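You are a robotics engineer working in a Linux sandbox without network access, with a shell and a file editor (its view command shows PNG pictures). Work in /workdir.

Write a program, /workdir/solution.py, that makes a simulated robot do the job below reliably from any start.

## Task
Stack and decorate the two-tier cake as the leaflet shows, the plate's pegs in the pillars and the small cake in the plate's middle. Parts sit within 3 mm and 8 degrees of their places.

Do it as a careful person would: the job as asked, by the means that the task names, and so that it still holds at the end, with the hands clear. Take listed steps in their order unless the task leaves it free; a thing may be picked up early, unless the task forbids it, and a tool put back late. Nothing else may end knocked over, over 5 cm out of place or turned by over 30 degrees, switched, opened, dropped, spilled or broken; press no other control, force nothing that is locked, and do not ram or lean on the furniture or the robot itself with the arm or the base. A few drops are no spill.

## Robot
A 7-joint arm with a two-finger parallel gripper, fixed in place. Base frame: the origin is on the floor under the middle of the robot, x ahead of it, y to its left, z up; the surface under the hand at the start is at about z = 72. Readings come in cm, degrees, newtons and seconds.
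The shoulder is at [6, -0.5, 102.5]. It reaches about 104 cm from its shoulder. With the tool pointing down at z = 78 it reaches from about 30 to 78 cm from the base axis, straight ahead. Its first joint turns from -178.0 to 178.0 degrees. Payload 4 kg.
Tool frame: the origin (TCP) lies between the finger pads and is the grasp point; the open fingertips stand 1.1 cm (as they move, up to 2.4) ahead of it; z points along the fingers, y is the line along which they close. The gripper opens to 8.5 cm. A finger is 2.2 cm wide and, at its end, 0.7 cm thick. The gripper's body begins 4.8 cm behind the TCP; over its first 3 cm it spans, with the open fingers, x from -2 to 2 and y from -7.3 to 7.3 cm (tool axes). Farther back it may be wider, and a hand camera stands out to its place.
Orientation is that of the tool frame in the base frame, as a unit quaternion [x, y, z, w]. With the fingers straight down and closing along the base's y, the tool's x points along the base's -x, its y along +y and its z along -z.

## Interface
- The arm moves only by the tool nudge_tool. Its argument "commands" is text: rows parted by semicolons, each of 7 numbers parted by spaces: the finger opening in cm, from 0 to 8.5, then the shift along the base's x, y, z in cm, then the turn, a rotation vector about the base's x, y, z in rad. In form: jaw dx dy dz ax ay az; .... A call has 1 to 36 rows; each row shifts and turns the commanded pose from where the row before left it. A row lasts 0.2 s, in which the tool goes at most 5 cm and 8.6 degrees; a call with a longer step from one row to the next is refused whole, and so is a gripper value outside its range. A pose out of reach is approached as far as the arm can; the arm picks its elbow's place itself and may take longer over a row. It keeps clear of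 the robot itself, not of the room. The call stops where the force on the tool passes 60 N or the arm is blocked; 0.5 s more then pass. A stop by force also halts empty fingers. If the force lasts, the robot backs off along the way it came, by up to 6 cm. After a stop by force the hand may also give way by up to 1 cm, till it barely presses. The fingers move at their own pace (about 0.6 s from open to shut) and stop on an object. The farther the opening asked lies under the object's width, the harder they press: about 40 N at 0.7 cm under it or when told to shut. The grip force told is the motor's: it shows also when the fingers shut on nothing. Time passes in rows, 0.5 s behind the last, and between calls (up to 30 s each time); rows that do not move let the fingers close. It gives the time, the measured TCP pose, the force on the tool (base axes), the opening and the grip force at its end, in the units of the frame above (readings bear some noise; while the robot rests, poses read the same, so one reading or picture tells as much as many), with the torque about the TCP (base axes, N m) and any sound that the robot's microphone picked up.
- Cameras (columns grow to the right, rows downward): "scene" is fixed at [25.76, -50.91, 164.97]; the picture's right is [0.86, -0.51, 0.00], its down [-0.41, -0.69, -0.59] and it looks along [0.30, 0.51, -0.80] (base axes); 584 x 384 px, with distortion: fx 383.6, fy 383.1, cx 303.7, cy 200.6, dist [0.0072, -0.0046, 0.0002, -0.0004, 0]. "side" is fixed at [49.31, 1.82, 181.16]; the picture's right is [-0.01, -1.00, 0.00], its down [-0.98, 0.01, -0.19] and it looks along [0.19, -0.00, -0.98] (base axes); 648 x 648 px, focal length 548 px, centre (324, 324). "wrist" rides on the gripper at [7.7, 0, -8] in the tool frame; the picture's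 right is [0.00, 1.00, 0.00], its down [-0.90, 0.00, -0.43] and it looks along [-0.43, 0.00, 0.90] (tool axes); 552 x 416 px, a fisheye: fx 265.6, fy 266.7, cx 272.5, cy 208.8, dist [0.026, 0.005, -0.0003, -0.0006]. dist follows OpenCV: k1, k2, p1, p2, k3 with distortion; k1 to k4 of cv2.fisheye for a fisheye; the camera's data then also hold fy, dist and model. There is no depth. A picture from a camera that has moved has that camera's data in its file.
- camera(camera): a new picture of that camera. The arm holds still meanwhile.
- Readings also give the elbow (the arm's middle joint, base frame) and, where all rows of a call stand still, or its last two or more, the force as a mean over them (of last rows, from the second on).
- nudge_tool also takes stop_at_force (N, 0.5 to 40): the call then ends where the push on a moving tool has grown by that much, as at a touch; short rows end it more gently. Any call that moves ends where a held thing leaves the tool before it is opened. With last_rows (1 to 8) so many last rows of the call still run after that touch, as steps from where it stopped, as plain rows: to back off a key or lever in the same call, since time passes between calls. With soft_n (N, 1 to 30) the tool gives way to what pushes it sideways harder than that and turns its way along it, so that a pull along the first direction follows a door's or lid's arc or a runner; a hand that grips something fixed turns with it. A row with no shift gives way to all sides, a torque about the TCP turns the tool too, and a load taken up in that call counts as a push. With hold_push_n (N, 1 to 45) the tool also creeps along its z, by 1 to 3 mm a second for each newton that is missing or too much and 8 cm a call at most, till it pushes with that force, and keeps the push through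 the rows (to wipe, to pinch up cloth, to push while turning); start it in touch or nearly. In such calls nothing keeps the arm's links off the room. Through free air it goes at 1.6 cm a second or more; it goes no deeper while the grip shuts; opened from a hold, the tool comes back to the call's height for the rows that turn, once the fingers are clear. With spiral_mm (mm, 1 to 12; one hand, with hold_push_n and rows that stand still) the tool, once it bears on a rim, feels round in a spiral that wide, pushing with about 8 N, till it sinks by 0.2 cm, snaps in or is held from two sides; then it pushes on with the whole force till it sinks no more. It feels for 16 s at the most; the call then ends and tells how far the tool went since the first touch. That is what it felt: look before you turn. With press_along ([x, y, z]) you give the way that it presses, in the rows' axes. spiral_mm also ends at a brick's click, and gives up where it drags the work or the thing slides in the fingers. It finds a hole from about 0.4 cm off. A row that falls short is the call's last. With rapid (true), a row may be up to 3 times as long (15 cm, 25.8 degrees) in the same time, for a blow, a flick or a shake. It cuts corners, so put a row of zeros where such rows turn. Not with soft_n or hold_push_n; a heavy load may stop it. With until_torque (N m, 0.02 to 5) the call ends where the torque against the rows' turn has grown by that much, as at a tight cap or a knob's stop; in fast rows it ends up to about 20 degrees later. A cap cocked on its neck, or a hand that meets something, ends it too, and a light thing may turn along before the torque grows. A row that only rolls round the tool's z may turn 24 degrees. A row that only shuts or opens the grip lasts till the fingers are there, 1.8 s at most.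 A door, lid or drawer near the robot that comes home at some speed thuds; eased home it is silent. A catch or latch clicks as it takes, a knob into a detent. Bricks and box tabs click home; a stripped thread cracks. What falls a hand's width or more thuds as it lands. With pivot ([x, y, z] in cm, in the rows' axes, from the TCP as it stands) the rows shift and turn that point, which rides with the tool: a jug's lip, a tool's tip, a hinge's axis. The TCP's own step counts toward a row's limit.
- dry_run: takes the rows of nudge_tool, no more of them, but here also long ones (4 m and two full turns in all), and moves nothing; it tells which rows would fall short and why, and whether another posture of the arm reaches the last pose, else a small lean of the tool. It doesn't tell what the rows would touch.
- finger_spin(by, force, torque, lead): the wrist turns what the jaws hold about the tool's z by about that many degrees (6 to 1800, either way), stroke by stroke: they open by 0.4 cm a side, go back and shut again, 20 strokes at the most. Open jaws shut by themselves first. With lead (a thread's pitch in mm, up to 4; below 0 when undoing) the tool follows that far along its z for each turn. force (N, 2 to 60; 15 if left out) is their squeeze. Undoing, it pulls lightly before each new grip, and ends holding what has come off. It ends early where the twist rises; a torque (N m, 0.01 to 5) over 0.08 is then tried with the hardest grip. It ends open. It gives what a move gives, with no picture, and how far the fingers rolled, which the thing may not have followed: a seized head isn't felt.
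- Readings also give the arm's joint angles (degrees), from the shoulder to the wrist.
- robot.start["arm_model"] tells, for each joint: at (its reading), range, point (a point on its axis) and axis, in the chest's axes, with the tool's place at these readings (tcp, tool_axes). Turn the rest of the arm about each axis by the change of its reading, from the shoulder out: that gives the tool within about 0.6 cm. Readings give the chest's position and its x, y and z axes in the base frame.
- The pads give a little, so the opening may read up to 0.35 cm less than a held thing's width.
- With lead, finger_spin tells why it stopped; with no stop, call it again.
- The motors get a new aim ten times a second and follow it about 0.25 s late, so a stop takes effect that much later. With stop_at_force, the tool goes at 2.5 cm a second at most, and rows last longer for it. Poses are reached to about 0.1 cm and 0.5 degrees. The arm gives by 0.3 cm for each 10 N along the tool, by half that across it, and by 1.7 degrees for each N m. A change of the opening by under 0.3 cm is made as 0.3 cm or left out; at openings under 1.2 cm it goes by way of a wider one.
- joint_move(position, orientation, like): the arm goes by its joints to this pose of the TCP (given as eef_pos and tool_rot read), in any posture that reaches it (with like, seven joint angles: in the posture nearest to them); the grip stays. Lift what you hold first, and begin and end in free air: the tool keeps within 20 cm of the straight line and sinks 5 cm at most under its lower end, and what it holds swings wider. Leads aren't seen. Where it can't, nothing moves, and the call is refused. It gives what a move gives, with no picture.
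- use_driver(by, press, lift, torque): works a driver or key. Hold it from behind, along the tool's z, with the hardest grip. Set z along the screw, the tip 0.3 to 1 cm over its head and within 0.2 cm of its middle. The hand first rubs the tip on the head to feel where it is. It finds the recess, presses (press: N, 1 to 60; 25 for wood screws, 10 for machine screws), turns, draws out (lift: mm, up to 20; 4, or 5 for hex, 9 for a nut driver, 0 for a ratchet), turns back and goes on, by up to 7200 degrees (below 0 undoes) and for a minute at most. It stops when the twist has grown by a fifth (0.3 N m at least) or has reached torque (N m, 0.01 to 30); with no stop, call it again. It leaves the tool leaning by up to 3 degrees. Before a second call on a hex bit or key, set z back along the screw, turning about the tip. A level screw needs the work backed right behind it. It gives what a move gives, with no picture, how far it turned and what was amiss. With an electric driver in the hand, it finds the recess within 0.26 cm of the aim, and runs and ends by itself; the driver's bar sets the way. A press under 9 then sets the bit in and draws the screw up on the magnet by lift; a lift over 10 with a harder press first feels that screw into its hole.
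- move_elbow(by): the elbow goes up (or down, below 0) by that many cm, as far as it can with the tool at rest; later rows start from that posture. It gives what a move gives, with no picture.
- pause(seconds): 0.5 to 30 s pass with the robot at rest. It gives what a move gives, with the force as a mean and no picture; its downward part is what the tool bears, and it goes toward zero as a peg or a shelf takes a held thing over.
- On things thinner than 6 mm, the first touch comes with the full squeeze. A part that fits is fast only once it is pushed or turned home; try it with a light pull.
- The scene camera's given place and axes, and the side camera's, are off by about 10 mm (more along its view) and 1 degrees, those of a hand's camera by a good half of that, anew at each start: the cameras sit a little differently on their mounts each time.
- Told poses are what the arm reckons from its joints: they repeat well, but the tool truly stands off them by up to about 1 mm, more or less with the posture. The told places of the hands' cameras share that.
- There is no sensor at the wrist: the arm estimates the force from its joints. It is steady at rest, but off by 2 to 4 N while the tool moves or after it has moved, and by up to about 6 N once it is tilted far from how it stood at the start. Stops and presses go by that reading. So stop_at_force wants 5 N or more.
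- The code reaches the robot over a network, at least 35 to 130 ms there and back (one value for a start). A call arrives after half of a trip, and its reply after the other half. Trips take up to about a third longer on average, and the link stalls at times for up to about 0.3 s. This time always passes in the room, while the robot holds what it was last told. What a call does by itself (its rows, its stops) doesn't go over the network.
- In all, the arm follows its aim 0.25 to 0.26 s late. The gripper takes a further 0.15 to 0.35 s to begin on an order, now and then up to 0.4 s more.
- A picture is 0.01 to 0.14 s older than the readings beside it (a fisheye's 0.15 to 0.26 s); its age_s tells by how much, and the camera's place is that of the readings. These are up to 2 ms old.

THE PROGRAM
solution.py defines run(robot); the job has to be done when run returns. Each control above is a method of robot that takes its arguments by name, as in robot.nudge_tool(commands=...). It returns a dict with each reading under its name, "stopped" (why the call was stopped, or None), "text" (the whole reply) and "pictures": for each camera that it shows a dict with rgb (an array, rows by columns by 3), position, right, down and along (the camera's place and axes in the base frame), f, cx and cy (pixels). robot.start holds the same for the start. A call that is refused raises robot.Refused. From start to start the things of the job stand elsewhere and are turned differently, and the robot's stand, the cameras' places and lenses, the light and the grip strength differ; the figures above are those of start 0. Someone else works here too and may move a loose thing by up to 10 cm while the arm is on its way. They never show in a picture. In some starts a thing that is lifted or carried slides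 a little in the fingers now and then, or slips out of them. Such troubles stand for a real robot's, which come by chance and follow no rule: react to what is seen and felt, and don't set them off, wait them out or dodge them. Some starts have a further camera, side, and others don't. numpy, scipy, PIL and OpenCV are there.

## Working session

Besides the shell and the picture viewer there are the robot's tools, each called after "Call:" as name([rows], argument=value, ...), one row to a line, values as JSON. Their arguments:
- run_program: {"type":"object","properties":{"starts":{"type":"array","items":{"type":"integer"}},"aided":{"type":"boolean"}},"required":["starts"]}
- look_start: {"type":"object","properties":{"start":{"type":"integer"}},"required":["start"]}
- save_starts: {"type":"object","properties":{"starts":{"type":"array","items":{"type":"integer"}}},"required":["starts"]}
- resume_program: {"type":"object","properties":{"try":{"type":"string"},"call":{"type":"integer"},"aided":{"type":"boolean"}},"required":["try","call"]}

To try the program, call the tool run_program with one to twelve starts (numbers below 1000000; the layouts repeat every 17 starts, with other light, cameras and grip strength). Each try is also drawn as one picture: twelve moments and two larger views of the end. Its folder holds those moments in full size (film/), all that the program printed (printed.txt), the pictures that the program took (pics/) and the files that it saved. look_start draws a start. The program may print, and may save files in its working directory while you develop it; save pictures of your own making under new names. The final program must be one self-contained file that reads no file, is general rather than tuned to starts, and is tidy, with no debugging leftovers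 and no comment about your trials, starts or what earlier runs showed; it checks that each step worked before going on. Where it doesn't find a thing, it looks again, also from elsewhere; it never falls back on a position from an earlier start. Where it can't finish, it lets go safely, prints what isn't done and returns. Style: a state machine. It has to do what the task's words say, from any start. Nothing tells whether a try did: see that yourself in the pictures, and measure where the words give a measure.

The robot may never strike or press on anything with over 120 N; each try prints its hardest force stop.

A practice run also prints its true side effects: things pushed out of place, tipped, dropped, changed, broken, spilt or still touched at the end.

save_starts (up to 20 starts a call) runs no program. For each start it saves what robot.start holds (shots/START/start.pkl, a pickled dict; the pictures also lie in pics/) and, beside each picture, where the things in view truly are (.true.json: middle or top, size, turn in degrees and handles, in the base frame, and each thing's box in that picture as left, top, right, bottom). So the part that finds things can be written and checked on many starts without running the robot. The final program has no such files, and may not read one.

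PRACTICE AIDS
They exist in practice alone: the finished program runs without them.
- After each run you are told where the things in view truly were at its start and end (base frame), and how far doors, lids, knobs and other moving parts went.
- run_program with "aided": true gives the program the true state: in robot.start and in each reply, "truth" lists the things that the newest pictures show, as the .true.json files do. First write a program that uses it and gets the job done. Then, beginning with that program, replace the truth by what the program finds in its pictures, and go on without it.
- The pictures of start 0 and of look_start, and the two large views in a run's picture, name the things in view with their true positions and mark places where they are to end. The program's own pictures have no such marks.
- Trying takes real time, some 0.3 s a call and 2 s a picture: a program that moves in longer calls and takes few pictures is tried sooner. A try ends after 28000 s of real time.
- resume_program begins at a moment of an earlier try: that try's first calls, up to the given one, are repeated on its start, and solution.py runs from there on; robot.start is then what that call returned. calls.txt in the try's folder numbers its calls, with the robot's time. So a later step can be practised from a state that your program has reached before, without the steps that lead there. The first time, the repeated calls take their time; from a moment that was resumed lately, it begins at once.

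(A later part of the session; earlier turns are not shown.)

```bash
cd /workdir && cat src/50_sight.py
```

```text
# ---------------------------------------------------------------------- measuring in pictures

def outline(view, pieces, pose, spacing=3.0):
    """Points (part frame) along a part's silhouette in a view, and the outward normals there."""
    hulls, points, normals, owners = [], [], [], []
    for number, piece in enumerate(pieces):
        pixels = view.project(pose(piece))
        order = cv2.convexHull(pixels.astype(np.float32), returnPoints=False)[:, 0]
        corners, hull = piece[order], pixels[order]
        sides = np.roll(hull, -1, 0) - hull
        outward = unit(sides[:, ::-1] * [1, -1])
        ends = np.cumsum(norm(sides))
        along = np.arange(spacing / 2, ends[-1], spacing)
        side = np.searchsorted(ends, along)
        share = ((ends[side] - along) / norm(sides)[side])[:, None]
        points.append(corners[side] * share + np.roll(corners, -1, 0)[side] * (1 - share))
        normals.append(outward[side])
        owners.append(np.full(len(side), number))
        hulls.append((outward, (outward * hull).sum(1)))
    points, normals, owners = np.vstack(points), np.vstack(normals), np.concatenate(owners)
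    beside = view.project(pose(points)) + 2 * normals
    free = view.shows(pose(points))
    for number, (outward, limits) in enumerate(hulls):
        free &= (owners == number) | ((beside @ outward.T - limits).max(1) > 0.5)
    return points[free], normals[free]


def edges(image, pixels, normals, reach):
    """How far along each normal the image falls off most clearly, and by how much it falls there."""
    offsets = np.arange(-reach - 2, reach + 2.1, 0.5)
    across = normals[:, None, ::-1] * [1, -1]
    line = pixels[:, None] + offsets[:, None] * normals[:, None]
    profile = sum(sample(image, line + aside * across) for aside in (-1, 0, 1)) / 3
    fall, offsets = profile[:, :-6] - profile[:, 6:], offsets[3:-3]
    peaks = (fall[:, 1:-1] >= fall[:, :-2]) & (fall[:, 1:-1] >= fall[:, 2:])
    best = 1 + (peaks * fall[:, 1:-1] * np.exp(-0.5 * (offsets[1:-1] / reach) ** 2)).argmax(1)
    index = np.arange(len(pixels))
    before, at, after = (fall[index, best + step] for step in (-1, 0, 1))
    shift = np.clip(0.25 * (after - before) / np.maximum(2 * at - before - after, 1e-3), -0.25, 0.25)
    return offsets[best] + shift, at * peaks[index, best - 1]


def fit(kind, guess, views, leeway, frame=None, reaches=(8, 5, 3, 2.5)):
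    """Move a guessed pose till the part's silhouette lies on the edges in the views.

    leeway: how far it may plausibly shift along and turn about the frame's axes (cm, degrees).
    Gives the pose and the share of the silhouette that edges confirm in each view.
    """
    frame = np.eye(3) if frame is None else frame
    middle = kind.middle(guess)

    def placed(change):
        shift, turn = frame @ (change * leeway)[:3], frame @ np.radians(change * leeway)[3:]
        return guess.turned(Rotation.from_rotvec(turn).as_matrix(), middle).moved(shift)

    def misses(change):
        pose = placed(change)
        return np.concatenate([((view.project(pose(points)) - marks) * normals).sum(1)
                               for view, points, normals, marks, _ in found])

    change, images = np.zeros(6), [(view.rgb @ np.float32(kind.tint).T).max(-1) for view in views]
    for reach in reaches:
        found = []
        for view, image in zip(views, images):
            points, normals = outline(view, kind.pieces, placed(change))
            pixels = view.project(placed(change)(points))
            offsets, falls = edges(image, pixels, normals, reach)
            found.append((view, points, normals, pixels + offsets[:, None] * normals, np.clip(falls / 15 - 0.4, 0, 1)))
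        clarity = np.concatenate([entry[-1] for entry in found])
        for _ in range(3):
            miss = misses(change)
            slopes = np.column_stack([(misses(change + 1e-3 * step) - miss) * 1e3 for step in np.eye(6)])
            weights = clarity / (1 + (miss / (0.3 * reach)) ** 2) / (0.5 * reach) ** 2
            change -= np.linalg.solve((slopes.T * weights) @ slopes + np.eye(6), (slopes.T * weights) @ miss + change)
    confirmed = (np.abs(misses(change)) < 1.5) & (clarity > 0.4)
    by_view = np.split(confirmed, np.cumsum([len(entry[1]) for entry in found])[:-1])
    return placed(change), np.array([hits.mean() if len(hits) > 8 else 0.0 for hits in by_view])


def silhouette(view, kind, pose):
    mask = np.zeros(view.open.shape, np.uint8)
    for piece in kind.pieces:
        cv2.fillConvexPoly(mask, cv2.convexHull(view.project(pose(piece)).round().astype(np.int32)), 1)
    return mask


def drift(kind, hold, before, after, reach=14):
    """By how many pixels a held part has shifted between two views; infinite if it is not found again."""
    mask = cv2.dilate(silhouette(before, kind, before.tool * hold), np.ones((5, 5), np.uint8)) * before.open
    left, top, width, height = cv2.boundingRect(mask.astype(np.uint8))
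    window = np.s_[top:top + height, left:left + width]
    old, new = (np.sqrt(norm(np.concatenate([cv2.Sobel(view.rgb, -1, *way) for way in ((1, 0), (0, 1))], -1)))
                for view in (before, after))
    around = np.pad(new, reach)[top:top + height + 2 * reach, left:left + width + 2 * reach]
    score = np.nan_to_num(cv2.matchTemplate(around, old[window], cv2.TM_CCOEFF_NORMED, mask=mask[window]))
    best = np.unravel_index(score.argmax(), score.shape)
    return norm(np.subtract(best, reach)) if score[best] > 0.33 else np.inf


def sinking(wreath, before, after):
    """By how much the wreath at a pose has sunk between two views."""
    points = np.vstack([wreath(circle(radius, 1.0, 90)) for radius in np.arange(1.6, 2.9, 0.1)])
    points = points[before.sample(before.shading(is_pink), points) > 0.3]
    if len(points) < 100:
        raise Setback('the wreath is not seen')
    depths = np.arange(-0.2, 1.2, 0.05)
    changes = norm(after.sample(after.rgb, points - depths[:, None, None] * UP) - before.sample(before.rgb, points))
    return depths[np.minimum(changes, 60).mean(1).argmin()]


def round_marks(marked, points, roundness):
    """The centres of the small round patches of a mask over a grid of level points."""
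    step, centres = norm(points[1, 0] - points[0, 0]), []
    for contour in cv2.findContours(marked.astype(np.uint8), cv2.RETR_LIST, cv2.CHAIN_APPROX_NONE)[0]:
        moments = cv2.moments(contour)
        radius = step * math.sqrt(moments['m00'] / math.pi)
        if 0.25 < radius < 0.9 and step * cv2.minEnclosingCircle(contour)[1] < roundness * radius:
            centres.append(points[0, 0] + step * np.array([moments['m01'], moments['m10'], 0]) / moments['m00'])
    return np.reshape(centres, (-1, 3))


def dark_dots(view, middle, half):
    """The holes in a pale level surface around a point."""
    points = grid(Pose(middle), half, half, 0.04)
    shade = view.sample(view.rgb[..., 1], points)
    ground = cv2.morphologyEx(cv2.blur(shade, (5, 5)), cv2.MORPH_CLOSE, np.ones((55, 55), np.uint8))
    return round_marks((shade < 0.72 * ground) & (ground > 130), points, 1.3)


def pink_rings(view, middle, half):
    """The pink rims of holes in a level surface around a point."""
    points = grid(Pose(middle), half, half, 0.04)
    red, green, _ = cv2.split(view.sample(view.rgb, points))
    return round_marks(red - green > 0.12 * (red + green + 30), points, 1.6)
```

```bash
cd /workdir && cat src/55_search.py src/58_calibration.py
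```

```text
# ---------------------------------------------------------------------- finding parts

class Search:
    """Finds parts on the table in a few views; what has been found is blanked out of them."""
    STEP = 0.15

    def __init__(self, views, board):
        self.views, self.board = views, board
        self.unexplained = [view.open.copy() for view in views]
        self.taken = []

    def blank(self, kind, pose):
        self.taken += kind.solids(pose)
        for view, mask in zip(self.views, self.unexplained):
            mask *= 1 - silhouette(view, kind, pose)

    def evidence(self, colour, points):
        """From 1 where every view shows the colour at a point to -1 where none does; 0 where none sees it."""
        shown, weights = [], []
        for view, mask in zip(self.views, self.unexplained):
            pixels = view.project(points)
            shown.append(sample(view.shading(colour), pixels))
            if colour in (is_pale, is_gold):        # the steel table beside the board looks like these
                sights = points - view.pose.p
                behind = points + sights * (BOARD_TOP - points[..., 2:]) / sights[..., 2:]
                shown[-1] = np.minimum(shown[-1], 1 - 0.4 * ramp(overhang(self.board, behind), 0, 1))
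            weights.append((sample(mask, pixels) > 0.99) * norm(points - view.pose.p) ** -4)
        shown, weights = np.array(shown), np.array(weights)
        mean = (shown * weights).sum(0) / (weights.sum(0) + 1e-15)
        least = np.where(weights > 0.15 * weights.max(0), shown, 1).min(0)
        return np.where(weights.any(0), mean + least - 1, 0).astype(np.float32)

    def _stencil(self, kind, pose, height):
        """Weights that favour the part's colour inside its plan at a height and another colour around it."""
        pieces = [piece for piece in map(pose, kind.pieces) if piece[:, 2].max() > height - 0.5]
        half = int((np.abs(np.vstack(pieces)[:, :2]).max() + 1.2) / self.STEP)
        plan = np.zeros((2 * half + 1,) * 2, np.uint8)
        for piece in pieces:
            corners = 16 * (piece[:, 1::-1] / self.STEP + half)
            cv2.fillConvexPoly(plan, cv2.convexHull(corners.astype(np.int32)), 1, shift=4)
        away = cv2.distanceTransform(1 - plan, cv2.DIST_L2, 3) * self.STEP
        around = (away > 0.15) & (away < 0.9)
        return (plan / plan.sum() - 0.6 * around / around.sum()).astype(np.float32)

    def _on_table(self, kind, tilt, middle, widest):
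        """Likely poses of such a part resting so on the board or the table, from the best match down."""
        points = grid(self.board.moved(widest * UP), *(BOARD_HALF + 10), self.STEP)
        evidence = self.evidence(kind.colour, points)
        if kind.size < 9:
            wide = cv2.morphologyEx(evidence, cv2.MORPH_OPEN, np.ones((int(5 / self.STEP),) * 2, np.uint8))
            evidence -= np.maximum(wide, 0)
        allowed = overhang(self.board, points) < 6
        found = []
        for yaw in np.arange(0, 360, 10) if tilt else np.linspace(0, kind.period, 4 if kind.period else 1, False):
            stencil = self._stencil(kind, kind.resting(middle * UP, yaw, tilt), widest)
            score = np.where(allowed, cv2.filter2D(evidence, -1, stencil, borderType=cv2.BORDER_CONSTANT), -2)
            for _ in range(2):
                best = np.unravel_index(score.argmax(), score.shape)
                place = points[best] + (middle - widest) * UP
                found.append((score[best], kind.resting(place, azimuth_of(self.board.x) + yaw, tilt)))
                cv2.circle(score, (int(best[1]), int(best[0])), int(3 / self.STEP), -2, -1)
        found.sort(key=lambda guess: -guess[0])
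        poses = []
        for score, pose in found:
            if score > max(0.35, found[0][0] - 0.45) and len(poses) < 12 and not any(
                    norm(pose.p - other.p) < 2.5 and norm(pose.turn_to(other)) < 0.2 for other in poses):
                poses.append(pose)
        return poses + [other for pose in poses for other in self._off_board(kind, pose)]

    def _off_board(self, kind, pose):
        """How a part at the board's edge may stand instead: on the table, or tipped over the edge."""
        middle = kind.middle(pose)
        if overhang(self.board, middle) < -1.2:
            return []
        outward = max((sign * axis for axis in (self.board.x, self.board.y) for sign in (1, -1)),
                      key=lambda way: overhang(self.board, middle + way))
        eye = min((view.pose.p for view in self.views), key=lambda eye: norm(eye - middle))
        sight = (middle - eye) / abs(middle[2] - eye[2])
        return [pose.moved(sight * (BOARD_TOP - TABLE_TOP)), pose.turned(spin(np.cross(UP, outward), 10), middle)]

    def _in_holders(self, kind):
        """Poses of such a part in those holders over which its colour shows."""
        poses = []
        for holder in kind.holders:
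            pose = self.board * Pose(HOLDER_PLACES[holder] + 0.2 * UP)
            probes = pose(circle(0.85, 7.9, 12) if kind is PILLAR else circle(0.1, 6.0, 4))
            shown = [view.sample(view.shading(kind.colour), probes).mean()
                     for view in nearest_views(self.views, probes[0], 3)]
            if shown and np.mean(shown) > 0.5:
                poses += [pose * yawed(yaw) for yaw in range(0, int(kind.period) or 1, 20)]
        return poses

    def find(self, kind):
        """The pose of the most convincing part of this kind that is left, or None."""
        best, best_merit = None, 0.62
        for guess in self._in_holders(kind) + [pose for rest in kind.rests for pose in self._on_table(kind, *rest)]:
            views = nearest_views(self.views, kind.middle(guess), 3)
            if views:
                pose, shares = settle(kind, guess, views)
                rise = abs(kind.middle(pose)[2] - kind.middle(guess)[2])
                merit = (shares.max() + shares.mean()) / 2 - 0.1 * max(rise - 0.3, 0)
                if merit > best_merit and all(solid(kind.middle(pose)) > 0.3 for solid in self.taken):
                    best, best_merit = pose, merit
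        if best:
            self.blank(kind, best)
        return best


def nearest_views(views, point, count):
    """The nearest of the views that show a point from above."""
    views = [view for view in views if view.shows(point) and angle_between(view.pose.p - point, UP) < 58]
    return sorted(views, key=lambda view: norm(view.pose.p - point))[:count]


def settle(kind, guess, views):
    """Fit a part that rests on something."""
    lying = guess.z[2] < 0.8
    roll = 0.001 if not kind.period else 5 if lying and kind is HEART else 20
    return fit(kind, guess, views, np.array([0.5, 0.5, 0.5, 3, 12 if lying else 3, roll]), guess.R)


def laid_flat(kind, pose, views):
    """The pose refitted as the part rests on the flat board, where the views agree to that."""
    middle, tilt = kind.middle(pose), angle_between(pose.z, UP)
    for rest, height, _ in kind.rests:
        if abs(tilt - rest) < 6 and abs(middle[2] - BOARD_TOP - height) < 0.45:
            R = spin(np.cross(UP, pose.z), rest - tilt) @ pose.R
            if kind is HEART and rest:
                R = axes(R[:, 2], np.cross(UP, pose.z) * (np.cross(UP, pose.z) @ pose.x))
            flat = Pose(level(middle) + (BOARD_TOP + height) * UP - R[:, 2] * kind.height / 2, R)
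            flat, shares = fit(kind, flat, views, np.array([0.3, 0.3, 0.001, 0.001, 0.001, 5]), reaches=(4, 2.5))
            if shares.mean() > fit(kind, pose, views, np.full(6, 0.001), reaches=(2.5,))[1].mean() - 0.2:
                return flat
    return pose


def overhang(board, points):
    """How far points lie outside the board's edge; below 0 on the board."""
    return (np.abs(board.inverse()(points)[..., :2]) - BOARD_HALF).max(-1)


def find_board(view):
    """The board's rough pose in an overview, or None."""
    best, merit, size = None, 0.15, tuple(int(4 * half + 1) for half in BOARD_HALF[::-1])
    for yaw in range(-12, 13, 2):
        points = grid(upright((57, -5, BOARD_TOP), yaw), 40, 60, 0.5)
        evidence = (view.shows(points) * (view.sample(view.shading(is_green), points) - 0.3)).astype(np.float32)
        score = cv2.blur(evidence, size, borderType=cv2.BORDER_CONSTANT)
        if score.max() > merit:
            best, merit = upright(points[np.unravel_index(score.argmax(), score.shape)], yaw), score.max()
    return best


def fit_board(board, views):
    """Refine the board's pose on its edges."""
    points, outward = [], []
    for axis, sign in itertools.product((0, 1), (-1, 1)):
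        for along in np.arange(2 - BOARD_HALF[1 - axis], BOARD_HALF[1 - axis] - 1, 1.0):
            outward.append(sign * np.eye(3)[axis])
            points.append(outward[-1] * BOARD_HALF[axis] + along * np.eye(3)[1 - axis])
    points, outward = np.array(points), np.array(outward)
    slopes = np.column_stack([outward[:, :2], np.cross(points, outward)[:, 2]])
    for reach in (2.5, 1.0, 0.5):
        offsets = np.arange(-reach, reach + 0.01, 0.05)
        rows, misses = [], []
        for view in views:
            lines = board(points[:, None] + offsets[:, None] * outward[:, None])
            green = view.sample(view.shading(is_green), lines)
            inside = ((board(points) - view.pose.p) * (outward @ board.R.T)).sum(1) > 0
            good = inside & view.shows(lines).all(1) & (green[:, :3].min(1) > 0.8) & (green[:, -3:].max(1) < 0.2)
            rows.append(slopes[good])
            misses.append(green[good].sum(1) * 0.05 - reach)
        rows, misses = np.vstack(rows), np.concatenate(misses)
        if len(rows) > 20:
            x, y, turn = least_squares(lambda c: np.append(rows @ c - misses, 0.1 * c), np.zeros(3),
                                       loss='cauchy', f_scale=0.15 * reach).x
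            board = board * upright((x, y, 0), math.degrees(turn))
    return board


def steel_edge(view, middle, outward, nearest):
    """How far from a point a steel top at its height begins, by the green that its rim mirrors; else nearest."""
    distances = nearest + np.arange(0, 7, 0.1)
    points = middle + distances[:, None, None] * outward + np.arange(-10, 15, 0.5)[:, None] * np.cross(UP, outward)
    green = (view.sample(view.shading(is_green), points) * view.shows(points)).mean(1)
    return distances[green > 0.12].max(initial=nearest)


# ---------------------------------------------------------------------- holes as landmarks

def hole_sightings(view, guess):
    """The large cake's top, and its holes (number, pixel), where a view shows their pattern near a guess."""
    dots = dark_dots(view, guess.p, 8.5)
    for centre in dots[norm(dots - guess.p) < 3.3]:
        ring = dots[np.abs(norm(dots - centre) - norm(HOLES[1])) < 0.9] - centre
        if len(ring) >= 2:
            yaw = np.degrees(np.angle(np.exp(4j * np.arctan2(ring[:, 1], ring[:, 0])).sum())) / 4 - 45
            top = upright(centre, azimuth_of(guess.x) + wrap(yaw - azimuth_of(guess.x), 90))
            apart = norm(top(HOLES)[:, None] - dots)
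            return top, [(hole, view.project(dots[row.argmin()])) for hole, row in enumerate(apart) if row.min() < 1]
    return None, []


def calibrate(camera, views, top):
    """Find how the camera sits on the hand from the large cake's holes in several views; gives the cake's top."""
    sightings = []
    for view in views:
        seen, holes = hole_sightings(view, top)
        if seen:
            top = seen
            numbers, pixels = zip(*holes)
            sightings.append((view, HOLES[list(numbers)], np.array(pixels)))
    if len(sightings) < 5:
        raise Setback('the holes of the large cake are not seen')

    def placed(unknowns):
        camera.correction = Pose(unknowns[:3], Rotation.from_rotvec(unknowns[3:6]).as_matrix())
        return upright(top.p + unknowns[6:9], azimuth_of(top.x) + unknowns[9])

    def misses(unknowns):
        cake, arm_errors = placed(unknowns), unknowns[10:].reshape(-1, 3)
        errors = [(view.project(cake(holes) + error) - pixels).ravel() / 0.15
                  for (view, holes, pixels), error in zip(sightings, arm_errors)]
        return np.concatenate([*errors, arm_errors.ravel() / 0.04, [(cake.p[2] - BOARD_TOP - LARGE_HEIGHT) / 0.1]])

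    rough = least_squares(misses, np.zeros(10 + 3 * len(sightings)))
    fine = least_squares(misses, rough.x, loss='cauchy', f_scale=2.5)
    if np.percentile(np.abs(fine.fun), 85) > 3:
        camera.correction = Pose()
        raise Setback('the views of the large cake do not agree')
    camera.doubt = 0.25
    return placed(fine.x)


def ring_turn(views, top):
    """By how many degrees the ring of holes, in the large cake or in its pillars, is turned from a pose of its top."""
    spokes = np.vstack([top.inverse()(dark_dots(view, top.p + rise * UP, 7))
                        for view in views for rise in (0, PILLAR.height - SPIGOT)])
    turns = [wrap(azimuth_of(spoke) - 45, 90) for spoke in spokes if abs(norm(level(spoke)) - norm(HOLES[1])) < 0.4]
    return np.median(turns) if len(turns) > 2 else 0.0


def dot_offsets(view, points, within, marks=dark_dots):
    """For level points, how far off each the mark next to it is seen; NaN where none shows in full."""
    middle = points.mean(0)
    dots = marks(view, middle, np.abs(points - middle).max() + within + 2)
    offsets = np.full(points.shape, np.nan)
    for number, point in enumerate(points):
        near = dots[norm(dots - point) < within]
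        if len(near) == 1:
            rim = near[0] + circle(0.75, count=16)
            shade = view.sample(view.rgb[..., 0], rim)
            if view.shows(rim).all() and shade.min() > 0.62 * np.median(shade):
                offsets[number] = near[0] - point
    return offsets


def hole_offset(view, cake, within):
    """How far off a pose the small cake is seen, by the hole in its top; None if that is not seen."""
    for marks in (pink_rings, dark_dots):       # glare may wash the rim out
        offset = dot_offsets(view, cake([(SMALL.height + 0.1) * UP]), within, marks)[0]
        if not np.isnan(offset[0]):
            return offset
    return None
```

```bash
cd /workdir && cat src/60_scene.py src/65_handler.py
```

```text
# ---------------------------------------------------------------------- the scene

@dataclass(eq=False)
class Part:
    kind: Kind
    pose: Pose
    placed: bool = False

    @property
    def middle(self):
        return self.kind.middle(self.pose)

    @property
    def top(self):
        return self.pose([0, 0, self.kind.height])


class Scene:
    """Where things were last seen, and the solids that the arm has to keep off."""
    WANTED = {SMALL: 1, PLATE: 1, ROSE: 1, WREATH: 1, HEART: 1, PILLAR: 4}

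    def __init__(self):
        self.board = self.large = self.held = None
        self.parts, self.holders = [], []
        self.stand, self.furniture = box(Pose(), (-20, -17, 0), (20, 17, 87)), []
        self.unseen = [box(Pose(), (-100, -100, 0), (100, 100, 88))]

    def set_board(self, board):
        self.board = board
        self.holders = [Part(HOLDER, board * Pose(place), True) for place in HOLDER_PLACES]

    def furnish(self, view):
        """The board lies on a table with a post at its far right, a laden bench behind it and a cart at its right."""
        behind = steel_edge(view, self.board.p + 15.5 * UP, EX, 19.7) - 0.3
        right = 0.2 - steel_edge(view, self.board.p + 14.3 * UP, -EY, 39.8)
        table = [((-23, -42, -30), (23, 42, TABLE_TOP - BOARD_TOP))]
        post = [((20.3, -44, -30), (30, -34, 200)), ((18, -48, 44), (30, -28, 200))]
        bench = [((behind, -60, -30), (80, 60, 16)), ((25, -60, -30), (80, 60, 33)), ((30, -60, -30), (80, 60, 200))]
        cart = [((-40, -90, -30), (40, right - 0.8, 14)), ((-40, -90, 10.5), (40, right, 14.7)),
                ((-40, -90, -30), (40, right - 3, 19))]
        self.furniture = [box(Pose(self.board.p), *corners) for corners in table + post + bench + cart]

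    def cover(self):
        """Keep the arm over everything that may stand on the table, till it has been seen."""
        self.unseen = [box(self.board, (-23, -42, -30), (23, 42, 9))]

    def move_tower(self, pose):
        """Put the large cake at a pose, with all that has been placed on it."""
        change = pose * self.large.pose.inverse()
        for part in self.parts:
            if part.placed:
                part.pose = change * part.pose

    def tower(self):
        """The large cake with the wide parts on it, as one kind of part."""
        local = self.large.pose.inverse()
        return replace(LARGE, pieces=[(local * part.pose)(piece) for kind in (LARGE, PLATE, SMALL)
                                      for part in self.placed(kind) for piece in kind.pieces[:2 - (kind is PLATE)]])

    def move_top_tier(self, shift):
        for part in self.parts:
            if part.placed and part.kind in (SMALL, WREATH, HEART):
                part.pose = part.pose.moved(shift)

    def move_board(self, shift):
        """Shift the board with all that is on it."""
        self.set_board(self.board.moved(shift))
        for part in self.parts:
            if part is not self.held:
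                part.pose = part.pose.moved(shift)

    def loose(self, kind):
        return [part for part in self.parts if part.kind is kind and not part.placed]

    def placed(self, kind):
        return [part for part in self.parts if part.kind is kind and part.placed]

    def lacks(self, kind):
        """Whether a part of this kind has not been found."""
        return len(self.loose(kind) + self.placed(kind)) < self.WANTED[kind]

    def holes(self):
        return self.large.pose(HOLES + LARGE_HEIGHT * UP)

    def is_free(self, hole):
        return not any(norm(level(part.pose.p - hole)) < 1.5 for part in self.placed(ROSE) + self.placed(PILLAR))

    def base_of(self, kind):
        """The placed part that a part of this kind goes on; for the plate, the cake under its pillars."""
        return self.placed({SMALL: PLATE, WREATH: SMALL, HEART: SMALL}.get(kind, LARGE))[0]

    def seats(self, kind):
        """The poses, all equally right, that the next part of a kind may end in."""
        if kind is PILLAR:
            place = max((hole for hole in self.holes()[1:] if self.is_free(hole)), key=norm) - SPIGOT * UP
        elif kind is PLATE:
            place = np.mean([pillar.top for pillar in self.placed(PILLAR)], axis=0) - PEG * UP
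        else:
            place = self.base_of(kind).top - (SPIGOT if kind in (ROSE, HEART) else 0) * UP
        yaws = range(0, 360, 90 if kind in (PLATE, HEART) else 15)
        return [upright(place, azimuth_of(self.large.pose.x) + yaw) for yaw in yaws]

    def free_spots(self, count=8):
        """The roomiest places on the board, away from the way that the small cake has to go."""
        spots = grid(self.board, *(BOARD_HALF - 7), 3).reshape(-1, 3)
        room = np.minimum(clearance(self.things(), spots[:, None] + UP, 0.0), 9 - overhang(self.board, spots) / 10)
        for cake in self.loose(SMALL):
            room -= 5 * (norm(spots - cake.pose.p) < 24)
        return spots[cheapest(-room, count)]

    def floor_under(self, point):
        """The height of the top that lies under a point."""
        tops = [part.top[2] for part in self.parts if part.placed and part.kind in (LARGE, PLATE, SMALL)
                and part.top[2] < point[2] + 1 and norm(level(point - part.top)) < part.kind.drums[-1][0] + 1]
        return max(tops, default=BOARD_TOP if overhang(self.board, point) < 1 else TABLE_TOP)

    def room(self):
        board = [box(self.board, (*-BOARD_HALF, -1), (*BOARD_HALF, 0))] if self.board else []
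        return [self.stand] + self.furniture + board

    def things(self, *without):
        parts = [part for part in self.parts + self.holders if part is not self.held and part not in without]
        return self.unseen + [solid for part in parts for solid in part.kind.solids(part.pose)]

    def solids(self, *without):
        return self.room() + self.things(*without)


class Eyes:
    """Moves the wrist camera about, measures things and keeps the scene up to date."""

    def __init__(self, arm, scene):
        self.arm, self.scene, self.camera = arm, scene, Camera(arm)
        self.surveys = 0

    def look(self):
        return self.camera.look()

    def look_from(self, poses, costs):
        """Take a picture from the best of some tool poses."""
        tracks, solids = [[pose] for pose in poses], self.scene.solids()
        self.arm.travel_to_best(tracks, costs + self.arm.rate(tracks, solids, self.arm.balls(), 1.5, 3), solids)
        return self.look()

    def look_like(self, target, distance, azimuth, lean, sight):
        """Take a picture from about a given viewpoint."""
        changes = np.array(list(itertools.product((0, 3, 6), (0, 15, -15, 30, -30, 50, -50), (0, 10, -10, 20, -20))))
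        poses = [viewpoint(target, distance + far, azimuth + turn, lean + tip, sight) for far, turn, tip in changes]
        return self.look_from(poses, np.abs(changes) @ [1 / 4, 1 / 30, 1 / 20])

    def look_at(self, target, distance, side=UP, off=0.0, ignore=()):
        """Take a picture of a point, unobstructed, from off degrees beside the direction side."""
        options = np.array(list(itertools.product((0, 4, 9), range(-150, 181, 30), (-20, 0, 14, 28, 42))))
        poses = [viewpoint(target, distance + far, azimuth, lean, 14) for far, azimuth, lean in options]
        sights = np.array([pose(CAMERA_SEAT) - target for pose in poses])
        lines = target + np.linspace(0.15, 1, 12)[:, None] * sights[:, None]
        hidden = clearance(self.scene.things(*ignore), lines, 1.0) < 0
        astray = np.abs(np.degrees(np.arccos(np.clip(unit(sights) @ unit(side), -1, 1))) - off)
        turns = np.array([norm(self.arm.pose.turn_to(pose)) for pose in poses])
        steep = unit(sights)[:, 2] > 0.68
        return self.look_from(poses, options[:, 0] / 8 + astray / 15 + turns / 6 + 3 * hidden + 3 * ~steep)

    def survey(self):
        """Look over the whole table and find the board, the large cake and all loose parts."""
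        scene = self.scene
        views = [] if scene.board else [self._find_board()]
        scene.cover()
        aside = (0, 5, -5)[self.surveys % 3]
        self.surveys += 1
        for ahead, left in ((6, 25), (-9, 25), (-9, 0), (6, 0), (6, -25), (-9, -25)):
            views.append(self.look_like(scene.board((ahead + aside / 2, left + aside, 0)), 30, 3 * aside, 12, 12))
        if scene.large is None:
            self._calibrate(views)
        scene.set_board(fit_board(scene.board, views[-6:]))
        self._find_parts(views[-6:])
        scene.unseen = []

    def _find_board(self):
        for azimuth, height in ((0, 112), (20, 116), (-20, 116)):
            self.arm.travel([Pose((48, -4, height), axes(heading(azimuth, 72), heading(azimuth)))], self.scene.solids())
            view = self.look()
            board = find_board(view)
            if board:
                self.scene.set_board(fit_board(board, [view]))
                self.scene.furnish(view)
                return view
        raise Setback('the board is not seen')

    def _calibrate(self, views):
        guess = self.scene.board.moved(LARGE_HEIGHT * UP)
        tops = [hole_sightings(view, guess.moved(ahead * guess.x + left * guess.y))[0] for view in views[-4:-2]
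                for ahead, left in itertools.product((0, -4.5, 4.5, -9, 9), (0, -4.5, 4.5, -9, 9))]
        top = next((top for top in tops if top), None)
        if top is None:
            raise Setback('the large cake is not seen')
        close = [self.look_like(top.p, distance, azimuth_of(top.p) + azimuth, lean, sight)
                 for distance, azimuth, lean, sight in ((20, 0, 10, 12), (16, 75, 0, 5), (18, 75, 40, 10),
                                                        (18, 0, 40, 10), (18, -75, 40, 10), (16, -75, 0, 5))]
        top = calibrate(self.camera, close + nearest_views(views, top.p, 7), top)
        self.scene.large = Part(LARGE, top.moved(-LARGE_HEIGHT * UP), True)
        self.scene.parts.append(self.scene.large)

    def _find_parts(self, views):
        scene, search = self.scene, Search(views, self.scene.board)
        self._follow_tower(views)
        scene.parts = [part for part in scene.parts if part.placed]
        for part in scene.parts:
            search.blank(part.kind, part.pose)
        for kind, count in scene.WANTED.items():
            if kind is PILLAR:
                for holder in scene.holders:
                    search.blank(HOLDER, holder.pose)
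            for _ in range(count - len(scene.placed(kind))):
                pose = search.find(kind)
                if pose:
                    scene.parts.append(Part(kind, pose))

    def _follow_tower(self, views):
        """Follow the large cake if it no longer stands where it stood."""
        scene, old = self.scene, self.scene.large.pose
        near = nearest_views(views, scene.large.middle, 4) or views
        pose, shares = fit(scene.tower(), old, near, np.array([0.5, 0.5, 0.1, 0.1, 0.1, 0.1]))
        if shares.mean() < 0.4:
            pose = Search(views, scene.board).find(LARGE) or old
        if norm(level(pose.p - old.p)) > 0.3:
            pose = old.moved(level(pose.p - old.p))
            scene.move_tower(pose * yawed(ring_turn(near, pose.moved(LARGE_HEIGHT * UP))))

    def find_tower(self):
        self._follow_tower(self.two_views(self.scene.large, far=28))

    def refit(self, part, views, least=0.6):
        """Fit a resting part in views; False, and nothing changed, if one of them does not confirm it."""
        pose, shares = settle(part.kind, part.pose, views)
        confirmed = shares.mean() > least and shares.min() > least - 0.15
        if confirmed:
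            part.pose = laid_flat(part.kind, pose, views)
        return confirmed

    def two_views(self, part, side=UP, far=None):
        """Two pictures of a part, 35 degrees apart, from close by or from a given distance."""
        distance = far or 13 + 0.6 * part.kind.size
        first = self.look_at(part.middle, distance, side, 10, [part])
        return [first, self.look_at(part.middle, distance, first.pose.p - part.middle, 35, [part])]

    def locate(self, part):
        """Measure a loose part and its neighbours from close by; gives the views."""
        views = self.two_views(part)
        if not self.refit(part, views):
            raise Setback(f'the {part.kind.name} is not where it was')
        for other in self.scene.parts:
            if other is not part and not other.placed and norm(other.middle - part.middle) < 11:
                self.refit(other, views)
        return views

    def find_on_tower(self, kind):
        """A part that has been left at or beside its place, or None."""
        scene = self.scene
        seat = scene.seats(kind)[0]
        if kind is PILLAR:
            views = self.two_views(Part(kind, scene.large.pose.moved(LARGE_HEIGHT * UP)), far=22)
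            poses = [self._standing_pillar(upright(hole - SPIGOT * UP), views)
                     for hole in scene.holes()[1:] if scene.is_free(hole)]
            return next((Part(kind, pose, True) for pose in poses if pose), None)
        views = self.two_views(Part(kind, seat))
        fits = [settle(kind, seat.moved(shift), views) for shift in grid(Pose(), 4, 4, 1).reshape(-1, 3)]
        pose, shares = max(fits, key=lambda result: result[1].min())
        return Part(kind, pose, kind is SMALL) if shares.min() > 0.6 else None

    @staticmethod
    def _standing_pillar(pose, views):
        """The pose of a pillar near this one, by the hole in its top; None unless both views agree on it."""
        first, second = (dot_offsets(view, pose([PILLAR.height * UP]), 1.2)[0] for view in views)
        return pose.moved((first + second) / 2) if norm(first - second) < 0.25 else None

    def measure_placed(self, part):
        """The pose of a part that should stand in its place, or None if it is not seen there."""
        for side in (UP, heading(120, -60), heading(240, -60)):
            views = self.two_views(part, side)
            if part.kind in (ROSE, PILLAR):
                self.follow_holes(views[0])
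            if part.kind is PILLAR:
                pose = self._standing_pillar(part.pose, views)
            else:
                pose, shares = settle(part.kind, part.pose, views)
                pose = pose if shares.mean() > 0.45 else None
            if pose:
                return pose
        return None

    def measure_top_tier(self):
        """Look straight down on the small cake; gives the shift that centres it, and its wreath, on the plate."""
        scene = self.scene
        cake, plate = scene.placed(SMALL)[0], scene.placed(PLATE)[0]
        view = self.look_at(cake.top, 14, ignore=scene.parts)
        sliding = np.array([0.6, 0.6, 0.05, 0.1, 0.1, 0.001])
        pose, shares = fit(PLATE, plate.pose, [view], sliding, reaches=(18, 12, 8, 5, 3, 2.5))
        if shares[0] < 0.5:
            raise Setback('the rim of the plate is not seen')
        scene.move_tower(scene.large.pose.moved(level(pose.p - plate.pose.p)))
        shift = hole_offset(view, cake.pose, 1.0 if scene.placed(WREATH) else 3.0)
        for wreath in scene.placed(WREATH):
            pose, shares = fit(WREATH, wreath.pose, [view], sliding + [0, 0, 0, 0, 0, 10])
            seen = level(pose.p - wreath.pose.p) if shares[0] > 0.5 else None
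            if scene.placed(HEART):         # it covers the hole
                shift = seen
            elif seen is not None and shift is not None:
                wreath.pose = wreath.pose.moved(seen - shift)
        if shift is None:
            raise Setback('the small cake is not seen on the plate')
        scene.move_top_tier(shift)
        return level(plate.pose.p - np.mean([part.pose.p for part in [cake] + scene.placed(WREATH)], axis=0))

    def follow_holes(self, view):
        """Correct the large cake's place by the open holes that a view shows from above, if they agree."""
        scene = self.scene
        holes = [hole for hole in scene.holes() if scene.is_free(hole) and angle_between(view.pose.p - hole, UP) < 45]
        offsets = dot_offsets(view, np.array(holes), 0.8) if holes else np.zeros((0, 3))
        offsets = offsets[~np.isnan(offsets[:, 0])]
        if len(offsets) == 1 and norm(offsets[0]) < 0.25 or len(offsets) > 1 and offsets.std(0).max() < 0.15:
            scene.move_tower(scene.large.pose.moved(np.median(offsets, axis=0)))

    def confirms_tower(self, view, least=0.33):
        """Whether a view shows the tower where it is thought to stand."""
        if not self.scene.placed(PLATE):
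            self.follow_holes(view)
        leeway = np.array([0.1, 0.1, 0.1, 0.3, 0.3, 0.001])
        return fit(self.scene.tower(), self.scene.large.pose, [view], leeway, reaches=(4, 2.5))[1][0] > least

    def show_over_board(self, tools, points, heights=(7, 12)):
        """Poses with these tool orientations that show points (tool frame) against bare board, and their costs."""
        scene = self.scene
        spots = grid(scene.board, *(BOARD_HALF - 5), 4).reshape(-1, 3)
        sight = unit(points.mean(0) - CAMERA_SEAT)
        poses = [Pose(spot + tool.R @ (sight * height / (tool.R @ sight)[2] - points.mean(0)), tool.R)
                 for tool in tools for spot in spots for height in heights if (tool.R @ sight)[2] < -0.4]
        eyes = np.array([pose(CAMERA_SEAT) for pose in poses])[:, None]
        rays = np.array([pose(points) for pose in poses]) - eyes
        ground = eyes + rays * (BOARD_TOP - eyes[..., 2:]) / np.minimum(rays[..., 2:], -0.1)
        lines = ground[:, :, None] + np.linspace(0, 0.45, 6)[:, None] * (eyes - ground)[:, :, None]
        bare = np.minimum(clearance(scene.things(), lines, 0.0), -overhang(scene.board, ground))
        effort = [norm(pose.p - self.arm.pose.p) / 30 + norm(self.arm.pose.turn_to(pose)) for pose in poses]
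        return poses, 4 * np.clip(1 - bare / 2, 0, 1).mean(1) + effort


# ---------------------------------------------------------------------- handling

class Handler:
    """What all ways of handling share. Each one can take, measure, put, park and let go of its parts."""
    ATTEMPTS = 4        # with one hold, before the part is laid down and taken anew

    def __init__(self, arm, scene, eyes):
        self.arm, self.scene, self.eyes = arm, scene, eyes
        self.hold = None        # the held part's pose in the tool's frame
        self.resting = False    # whether the held part stands on something
        self.tried = []         # the tool poses of earlier picks
        self.doubts = 0         # how often the tower did not show past the held part

    def easiest(self, parts):
        return parts[0]

    def blockers(self, part):
        """The loose parts that have to be moved aside before this one can be taken."""
        return []

    def holds(self):
        self.arm.rest()
        return self.arm.grips()

    def _repeats(self, tool, within):
        """How many earlier picks were made from about this pose."""
        return sum(norm(tool.p - old.p) < within and norm(tool.turn_to(old)) < 0.3 for old in self.tried)

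    def _holding(self, part, hold):
        self.scene.held, self.hold, self.arm.load = part, hold, part.kind.balls(hold)

    def forget(self):
        """Note that the hand is empty."""
        self.scene.held, self.hold, self.resting, self.arm.load = None, None, False, np.zeros((0, 4))

    def _confirm_still_there(self, part, views):
        before = part.middle
        if not self.eyes.refit(part, views + [self.eyes.look()]) or norm(part.middle - before) > 0.6:
            raise Setback(f'the {part.kind.name} has moved')

    def _tower_has_moved(self, view):
        """Whether the tower does not show past a wide part; as that may also hide it, this is believed only once."""
        missed = not self.eyes.confirms_tower(view, 0.2)
        self.doubts += missed
        return missed and self.doubts == 1

    def check(self, part):
        """Whether a part that has just been put sits in its place; if not, it counts as loose again."""
        pose = self.eyes.measure_placed(part)
        if pose is None:
            part.placed = False
            raise Setback(f'the {part.kind.name} is not seen in its place')
        miss = part.kind.middle(pose) - part.middle
        part.placed = (norm(level(miss)) < (0.22 if part.kind is WREATH else 0.5) and abs(miss[2]) < 0.4
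                       and angle_between(pose.z, UP) < 9)
        part.pose = part.pose.moved(level(miss)) if part.placed else pose
        return part.placed
```

```bash
cd /workdir && cat src/70_pincher.py
```

```text
@dataclass
class Grip:
    """A way to pinch a part across its axis; the camera is on the side of the part's top."""
    height: float           # where on the axis
    slant: float            # degrees by which the fingers point down the axis
    width: float
    cost: float = 0.0
    aside: float = 0.0      # how far the pinched spot lies from the pads' middle, towards the camera

    def pose(self, turn):
        R = axes(heading(turn, self.slant), heading(turn, self.slant - 90))
        return Pose(self.height * UP - R @ [self.aside, 0, fingertip(self.width) - 1.1], R)

    def bite(self, pose):
        """How far inside the pads' rim the pinched spot lies, with the tool at a pose in the part's frame."""
        x, _, z = pose.inverse()(self.height * UP)
        return min(fingertip(self.width) - z, PAD_HALF_WIDTH - abs(x))


GRIPS = {
    PILLAR: [Grip(4.8, 0, 1.76), Grip(5.5, 0, 1.76), Grip(4.1, 0, 1.76, 0.4), Grip(5.4, -7, 1.76, 0.3),
             Grip(4.8, 12, 1.76, 0.1), Grip(4.6, 30, 1.76, 1.0), Grip(2.3, 0, 2.3, 1.2), Grip(0.9, 0, 1.0, 1.5),
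             Grip(7.4, 0, 2.3, 1.5, -0.7)] + [Grip(7.4, slant, 2.3, 1.2) for slant in (-10, 0, 30, 60, 90)],
    ROSE: [Grip(3.4, slant, 3.57, abs(slant - 100) / 50) for slant in (15, 30, 50, 70, 90, 100, 110)],
    WREATH: [Grip(0.8, slant, 5.6, (90 - slant) / 40, -(90 - slant) / 60) for slant in (90, 80, 70, 60)],
    HEART: [Grip(6.25, slant, 4.2, (slant / 40) ** 2, float(np.clip((slant + 6) / 30, -0.55, 0.55)))
            for slant in (-18, -6, 5, 15, 30, 50)] + [Grip(2.2, slant, 1.6, 1.5) for slant in (-25, -6, 15)],
}
PRESS = {PILLAR: 0.8, ROSE: 0.8, WREATH: 0.6, HEART: 0.8}


def raised(tool, gaps, normal, floor):
    """The tool slid in the plane between its fingers till they stand above a floor at these openings."""
    balls = np.vstack([finger_balls(gap) for gap in gaps])
    lowest = (tool(balls[:, :3]) @ normal - balls[:, 3]).min()
    way = normal - tool.y * (tool.y @ normal)
    return tool.moved(way * max(floor - lowest, 0) / max(way @ normal, 0.2))


def backed(tool, distance):
    return tool.moved(-distance * tool.z)


@dataclass
class Pick:
    """A planned pick: the grip, the tool in the part's frame and the opening to come with."""
    grip: Grip
    pose: Pose
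    opening: float
    cost: float


class Pincher(Handler):
    """Handles the rose, the pillars, the wreath and the heart."""
    APPROACH = 7.0
    PROBES = (0, 0, 0.25, -0.25, 0, 0.45, -0.45)    # how far ahead of its place the heart is tried, one after the other

    def __init__(self, arm, scene, eyes):
        super().__init__(arm, scene, eyes)
        self.grip = None        # how the part is pinched
        self.references = []    # views that show it in its measured hold
        self.probes = 0         # how often the heart has been tried on the cake

    def _tool_for(self, part, pick):
        tool = part.pose * pick.pose
        floor = self.scene.floor_under(tool([0, 0, fingertip(pick.grip.width)]))
        return raised(tool, [pick.grip.width, pick.opening], UP, floor + 0.12)

    def _seat_costs(self, part, hold, width, seats):
        """The tracks (hover, seat, retreat) that put a part held so at each seat, and their costs."""
        tools = [seat * hold.inverse() for seat in seats]
        tracks = [[tool.moved(4 * UP - 2 * level(tool.z)), tool, backed(tool, 2.5), backed(tool, 6)] for tool in tools]
        edge_on = np.array([abs(seat.x[0]) for seat in seats]) * (part.kind is HEART)
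        return tracks, self.arm.rate(tracks, self.scene.solids(part), hand_balls(width + 1.2), 0.05, 0.6) + edge_on

    def plan(self, part, to_place):
        """The best pick of a part, or None; with to_place, one from which it can be put in its place."""
        kind, picks = part.kind, []
        turns = azimuth_of(-UP @ part.pose.R) + np.arange(0, 360, 10)
        if kind is WREATH:
            turns = range(18, 360, 36)
        elif kind is HEART:
            turns = (90, -90) if part.pose.z[2] > 0.8 else turns[:1]
        for grip in GRIPS[kind]:
            pose, placing = grip.pose(0), 0.0
            if to_place:
                pose = raised(pose, [grip.width], UP, 0.3 if kind is WREATH else SPIGOT + 0.4)
                hold = (yawed(turns[0]) * pose).inverse()
                placing = self._seat_costs(part, hold, grip.width, self.scene.seats(kind))[1].min()
            picks += [Pick(grip, yawed(turn) * pose, grip.width + slack, grip.cost + placing + 0.4 * (slack < 1))
                      for turn in turns for slack in (1.5, 0.8)
                      if np.isfinite(placing) and (part.pose.R @ heading(turn, grip.slant))[2] < 0.1]
        best = None
        for opening in {pick.opening for pick in picks}:
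            group = [pick for pick in picks if pick.opening == opening]
            costs = self._pick_costs(part, group, hand_balls(opening))
            for index in cheapest(costs, 1):
                if best is None or costs[index] < best.cost:
                    best = group[index]
                    best.cost = costs[index]
        return best

    def _pick_costs(self, part, picks, balls):
        """The fingers may brush loose pillars aside, but nothing else; a pick that failed is not readily repeated."""
        scene = self.scene
        yielding = [other for other in scene.loose(PILLAR) if other is not part and other.pose.z[2] < 0.8]
        solids = scene.things(part, *yielding) + [lambda points, solid=solid: 0.4 + 0.5 * solid(points)
                                                  for other in yielding for solid in PILLAR.solids(other.pose)]
        tools = [self._tool_for(part, pick) for pick in picks]
        tracks = [[backed(tool, back) for back in (self.APPROACH, 2, 1, 0)] + [tool.moved(4 * UP)] for tool in tools]
        costs = self.arm.rate(tracks, solids, balls, 0.05, 0.7)
        for index, (pick, tool) in enumerate(zip(picks, tools)):
            bite = pick.grip.bite(part.pose.inverse() * tool)
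            costs[index] += pick.cost + 3 * abs(tool.y[2]) + 3 * self._repeats(tool, 0.6)
            costs[index] += 4 * max(0.8 - bite, 0) ** 2 if bite > 0.1 else np.inf
        return np.where(hand_clearance(scene.room(), tools, balls) > 0.05, costs, np.inf)

    def easiest(self, parts):
        return min(parts, key=lambda part: getattr(self.plan(part, True), 'cost', np.inf)) if parts[1:] else parts[0]

    def take(self, part, to_place):
        arm, scene = self.arm, self.scene
        views = self.eyes.locate(part)
        pick = to_place and self.plan(part, True) or self.plan(part, False)
        if pick is None:
            raise Setback(f'the {part.kind.name} cannot be reached')
        arm.set_jaw(pick.opening)
        tool = self._tool_for(part, pick)
        arm.travel([backed(tool, self.APPROACH), tool, tool.moved(4 * UP)], scene.solids())
        self._confirm_still_there(part, views)
        tool = self._tool_for(part, pick)
        self.tried.append(tool)
        arm.line(backed(tool, 3.5), 10)
        if arm.creep([backed(tool, left) for left in (1.2, 0.4, 0)], (0, 0, fingertip(pick.grip.width)), 2, 9) > 0.3:
            raise Setback(f'the fingers met something beside the {part.kind.name}')
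        if not arm.pinch(pick.grip.width, PRESS[part.kind]):
            arm.set_jaw(pick.opening)
            raise Setback(f'the fingers missed the {part.kind.name}')
        self.grip = pick.grip
        self._holding(part, arm.pose.inverse() * part.pose)
        arm.way_out = tool.moved(6 * UP)
        arm.line(tool.moved(3 * UP), 4)
        arm.line(arm.way_out, 10)

    def measure(self):
        """Show the held part against the bare board and fit it there."""
        arm, kind = self.arm, self.scene.held.kind
        tools = [Pose(R=R) for turn in (0, 60, -60)
                 for R in (spin(UP, turn) @ arm.pose.R, axes(heading(turn, 70), heading(turn)))]
        points = self.hold(np.vstack([circle(radius, z, 4) for radius, *ends in kind.drums for z in ends]))
        view = self.eyes.look_from(*self.eyes.show_over_board(tools, points))
        if not arm.grips():
            raise Setback(f'the {kind.name} has slipped out')
        best = self._fit_hold(view)
        if best is None:
            raise Setback(f'the {kind.name} is not seen between the fingers')
        self._holding(self.scene.held, best)
        self.references = [view]

    def _fit_hold(self, view):
        """The hold that a view confirms, the nearer to the expected one the better; None if there is none."""
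        kind, best, best_merit = self.scene.held.kind, None, 0.5
        leeway = np.array({ROSE: [0.4, 0.08, 0.4, 2, 10, 15], WREATH: [0.4, 0.08, 0.4, 2, 10, 5],
                           HEART: [0.4, 0.2, 0.4, 5, 10, 5], PILLAR: [0.4, 0.08, 0.4, 2, 10, 0.001]}[kind])
        twists = {ROSE: [spin(UP, 24), spin(UP, -24)], HEART: [spin(EY, 10), spin(EY, -10)]}.get(kind, [])
        pinched = self.grip.height * UP
        for tilt, slide in itertools.product((0, 15, -15, 30, -30, 50, -50), (0, 0.8, -0.8)):
            for twist in (np.eye(3), *twists):
                guess = self.hold.turned(spin(EY, tilt), self.hold(pinched))
                guess = view.tool * guess.moved(slide * guess.z) * Pose().turned(twist, pinched)
                frame = axes(guess.z, np.cross(view.tool.y, guess.z))
                pose, shares = fit(kind, guess, [view], leeway, frame, (14, 9, 5, 3, 2.5))
                hold = view.tool.inverse() * pose
                merit = shares[0] - min(angle_between(hold.z, self.hold.z) / 100, 0.15)
                if merit > best_merit:
                    best, best_merit = hold, merit
            if best_merit > 0.72:
                break
        return best

    def _has_shifted(self, view, pixels):
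        return all(drift(self.scene.held.kind, self.hold, before, view) > pixels for before in self.references)

    def put(self):
        """Put the held part in its place; False if this hold does not allow that."""
        arm, scene, eyes, part = self.arm, self.scene, self.eyes, self.scene.held
        if part.kind is PILLAR and self.hold(self.grip.height * UP)[2] > fingertip(arm.gap) - 0.3:
            return False        # it is barely between the pads
        if part.kind is HEART and self.probes:
            eyes.measure_top_tier()
        tracks, costs = self._seat_costs(part, self.hold, arm.gap, scene.seats(part.kind))
        if not cheapest(costs, 1):
            return False
        index = arm.travel_to_best(tracks, costs, scene.solids())
        view = eyes.look()
        if not eyes.confirms_tower(view):
            if not eyes.confirms_tower(eyes.look_at(scene.large.top, 26, ignore=scene.parts)):
                eyes.find_tower()
                raise Setback('the large cake is not where it was')
            arm.travel(tracks[index], scene.solids())
            view = eyes.look()
        if self._has_shifted(view, 1.2):
            raise Setback(f'the {part.kind.name} has slid in the fingers')
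        self.references.append(view)
        seat = scene.seats(part.kind)[index]
        tool = seat * self.hold.inverse()
        arm.way_out = tool.moved((1.7 if part.kind is WREATH else 3.5) * UP)
        arm.line(arm.way_out, 6)
        if part.kind is WREATH:
            left = arm.lower(tool, self.hold.p, (1.2, 0.6, 0.1))
        elif part.kind is HEART:
            left = arm.lower(self._enter_hole(tool), self.hold.p, (0.7, 0.1))
        else:
            left = self._insert(tool)
        if self._has_shifted(eyes.look(), 7) or left > 0.3:
            raise Setback(f'the {part.kind.name} does not go in')
        part.pose, part.placed, self.resting = seat, True, True
        return True

    def _insert(self, tool):
        """Lower a spigot into its hole, going on where it only rubs; gives how far short it ends."""
        arm = self.arm
        left = arm.lower(tool, self.hold.p, (3.0, 2.6, 2.2, 1.5, 0.8, 0.1))
        for _ in range(2):
            inside = left < SPIGOT - 0.5
            if left < 0.25 or not inside and arm.force[2] > 2 or self._has_shifted(self.eyes.look(), 4):
                break
            left = arm.lower(tool, self.hold.p, (left / 2, 0.1), force=12 if inside else 6)
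        return left

    def _enter_hole(self, tool):
        """Put the heart's tip a little way in; a tip that misses presses the soft cake, and the wreath on it, down."""
        arm = self.arm
        goal = tool.moved(self.PROBES[self.probes % len(self.PROBES)] * np.cross(tool.y, UP))
        self.probes += 1
        arm.lower(goal, self.hold.p, (3.0, 2.6, 2.2))
        before = self.eyes.look()
        left = arm.lower(goal, self.hold.p, (1.7, 1.35))
        if sinking(self.scene.placed(WREATH)[0].pose, before, self.eyes.look()) > 0.22 or left > 0.25:
            raise Setback('the heart misses its hole')
        return goal

    def park(self):
        """Lay the held part on a free spot of the board."""
        arm, scene, part = self.arm, self.scene, self.scene.held
        for drop in (0.15, 0.7, 1.4):
            rests = [part.kind.resting((middle + drop) * UP, 0, tilt) * yawed(roll)
                     for tilt, middle, _ in part.kind.rests
                     for roll in range(0, 360 if tilt else 1, 180 if part.kind is HEART else 30)]
            rests = sorted(rests, key=lambda rest: (rest * self.hold.inverse()).z[2])[:2]
            seats = [upright(spot, yaw) * rest
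                     for spot in scene.free_spots() for yaw in range(0, 360, 30) for rest in rests]
            tracks, costs = self._seat_costs(part, self.hold, arm.gap, seats)
            if cheapest(costs, 1):
                break
        index = arm.travel_to_best(tracks, costs, scene.solids())
        arm.line(tracks[index][1].moved(UP), 6)
        arm.lower(tracks[index][1], self.hold.p, (0.4, 0), 0.8)
        part.pose, self.resting = seats[index].moved(-drop * UP), True

    def let_go(self):
        arm = self.arm
        arm.way_out = backed(arm.pose, 6)
        arm.set_jaw(self.grip.width + 1.2)
        self.forget()
        arm.rest()
        arm.line(backed(arm.pose, 2.5), 4)
        arm.line(arm.way_out, 10)
```

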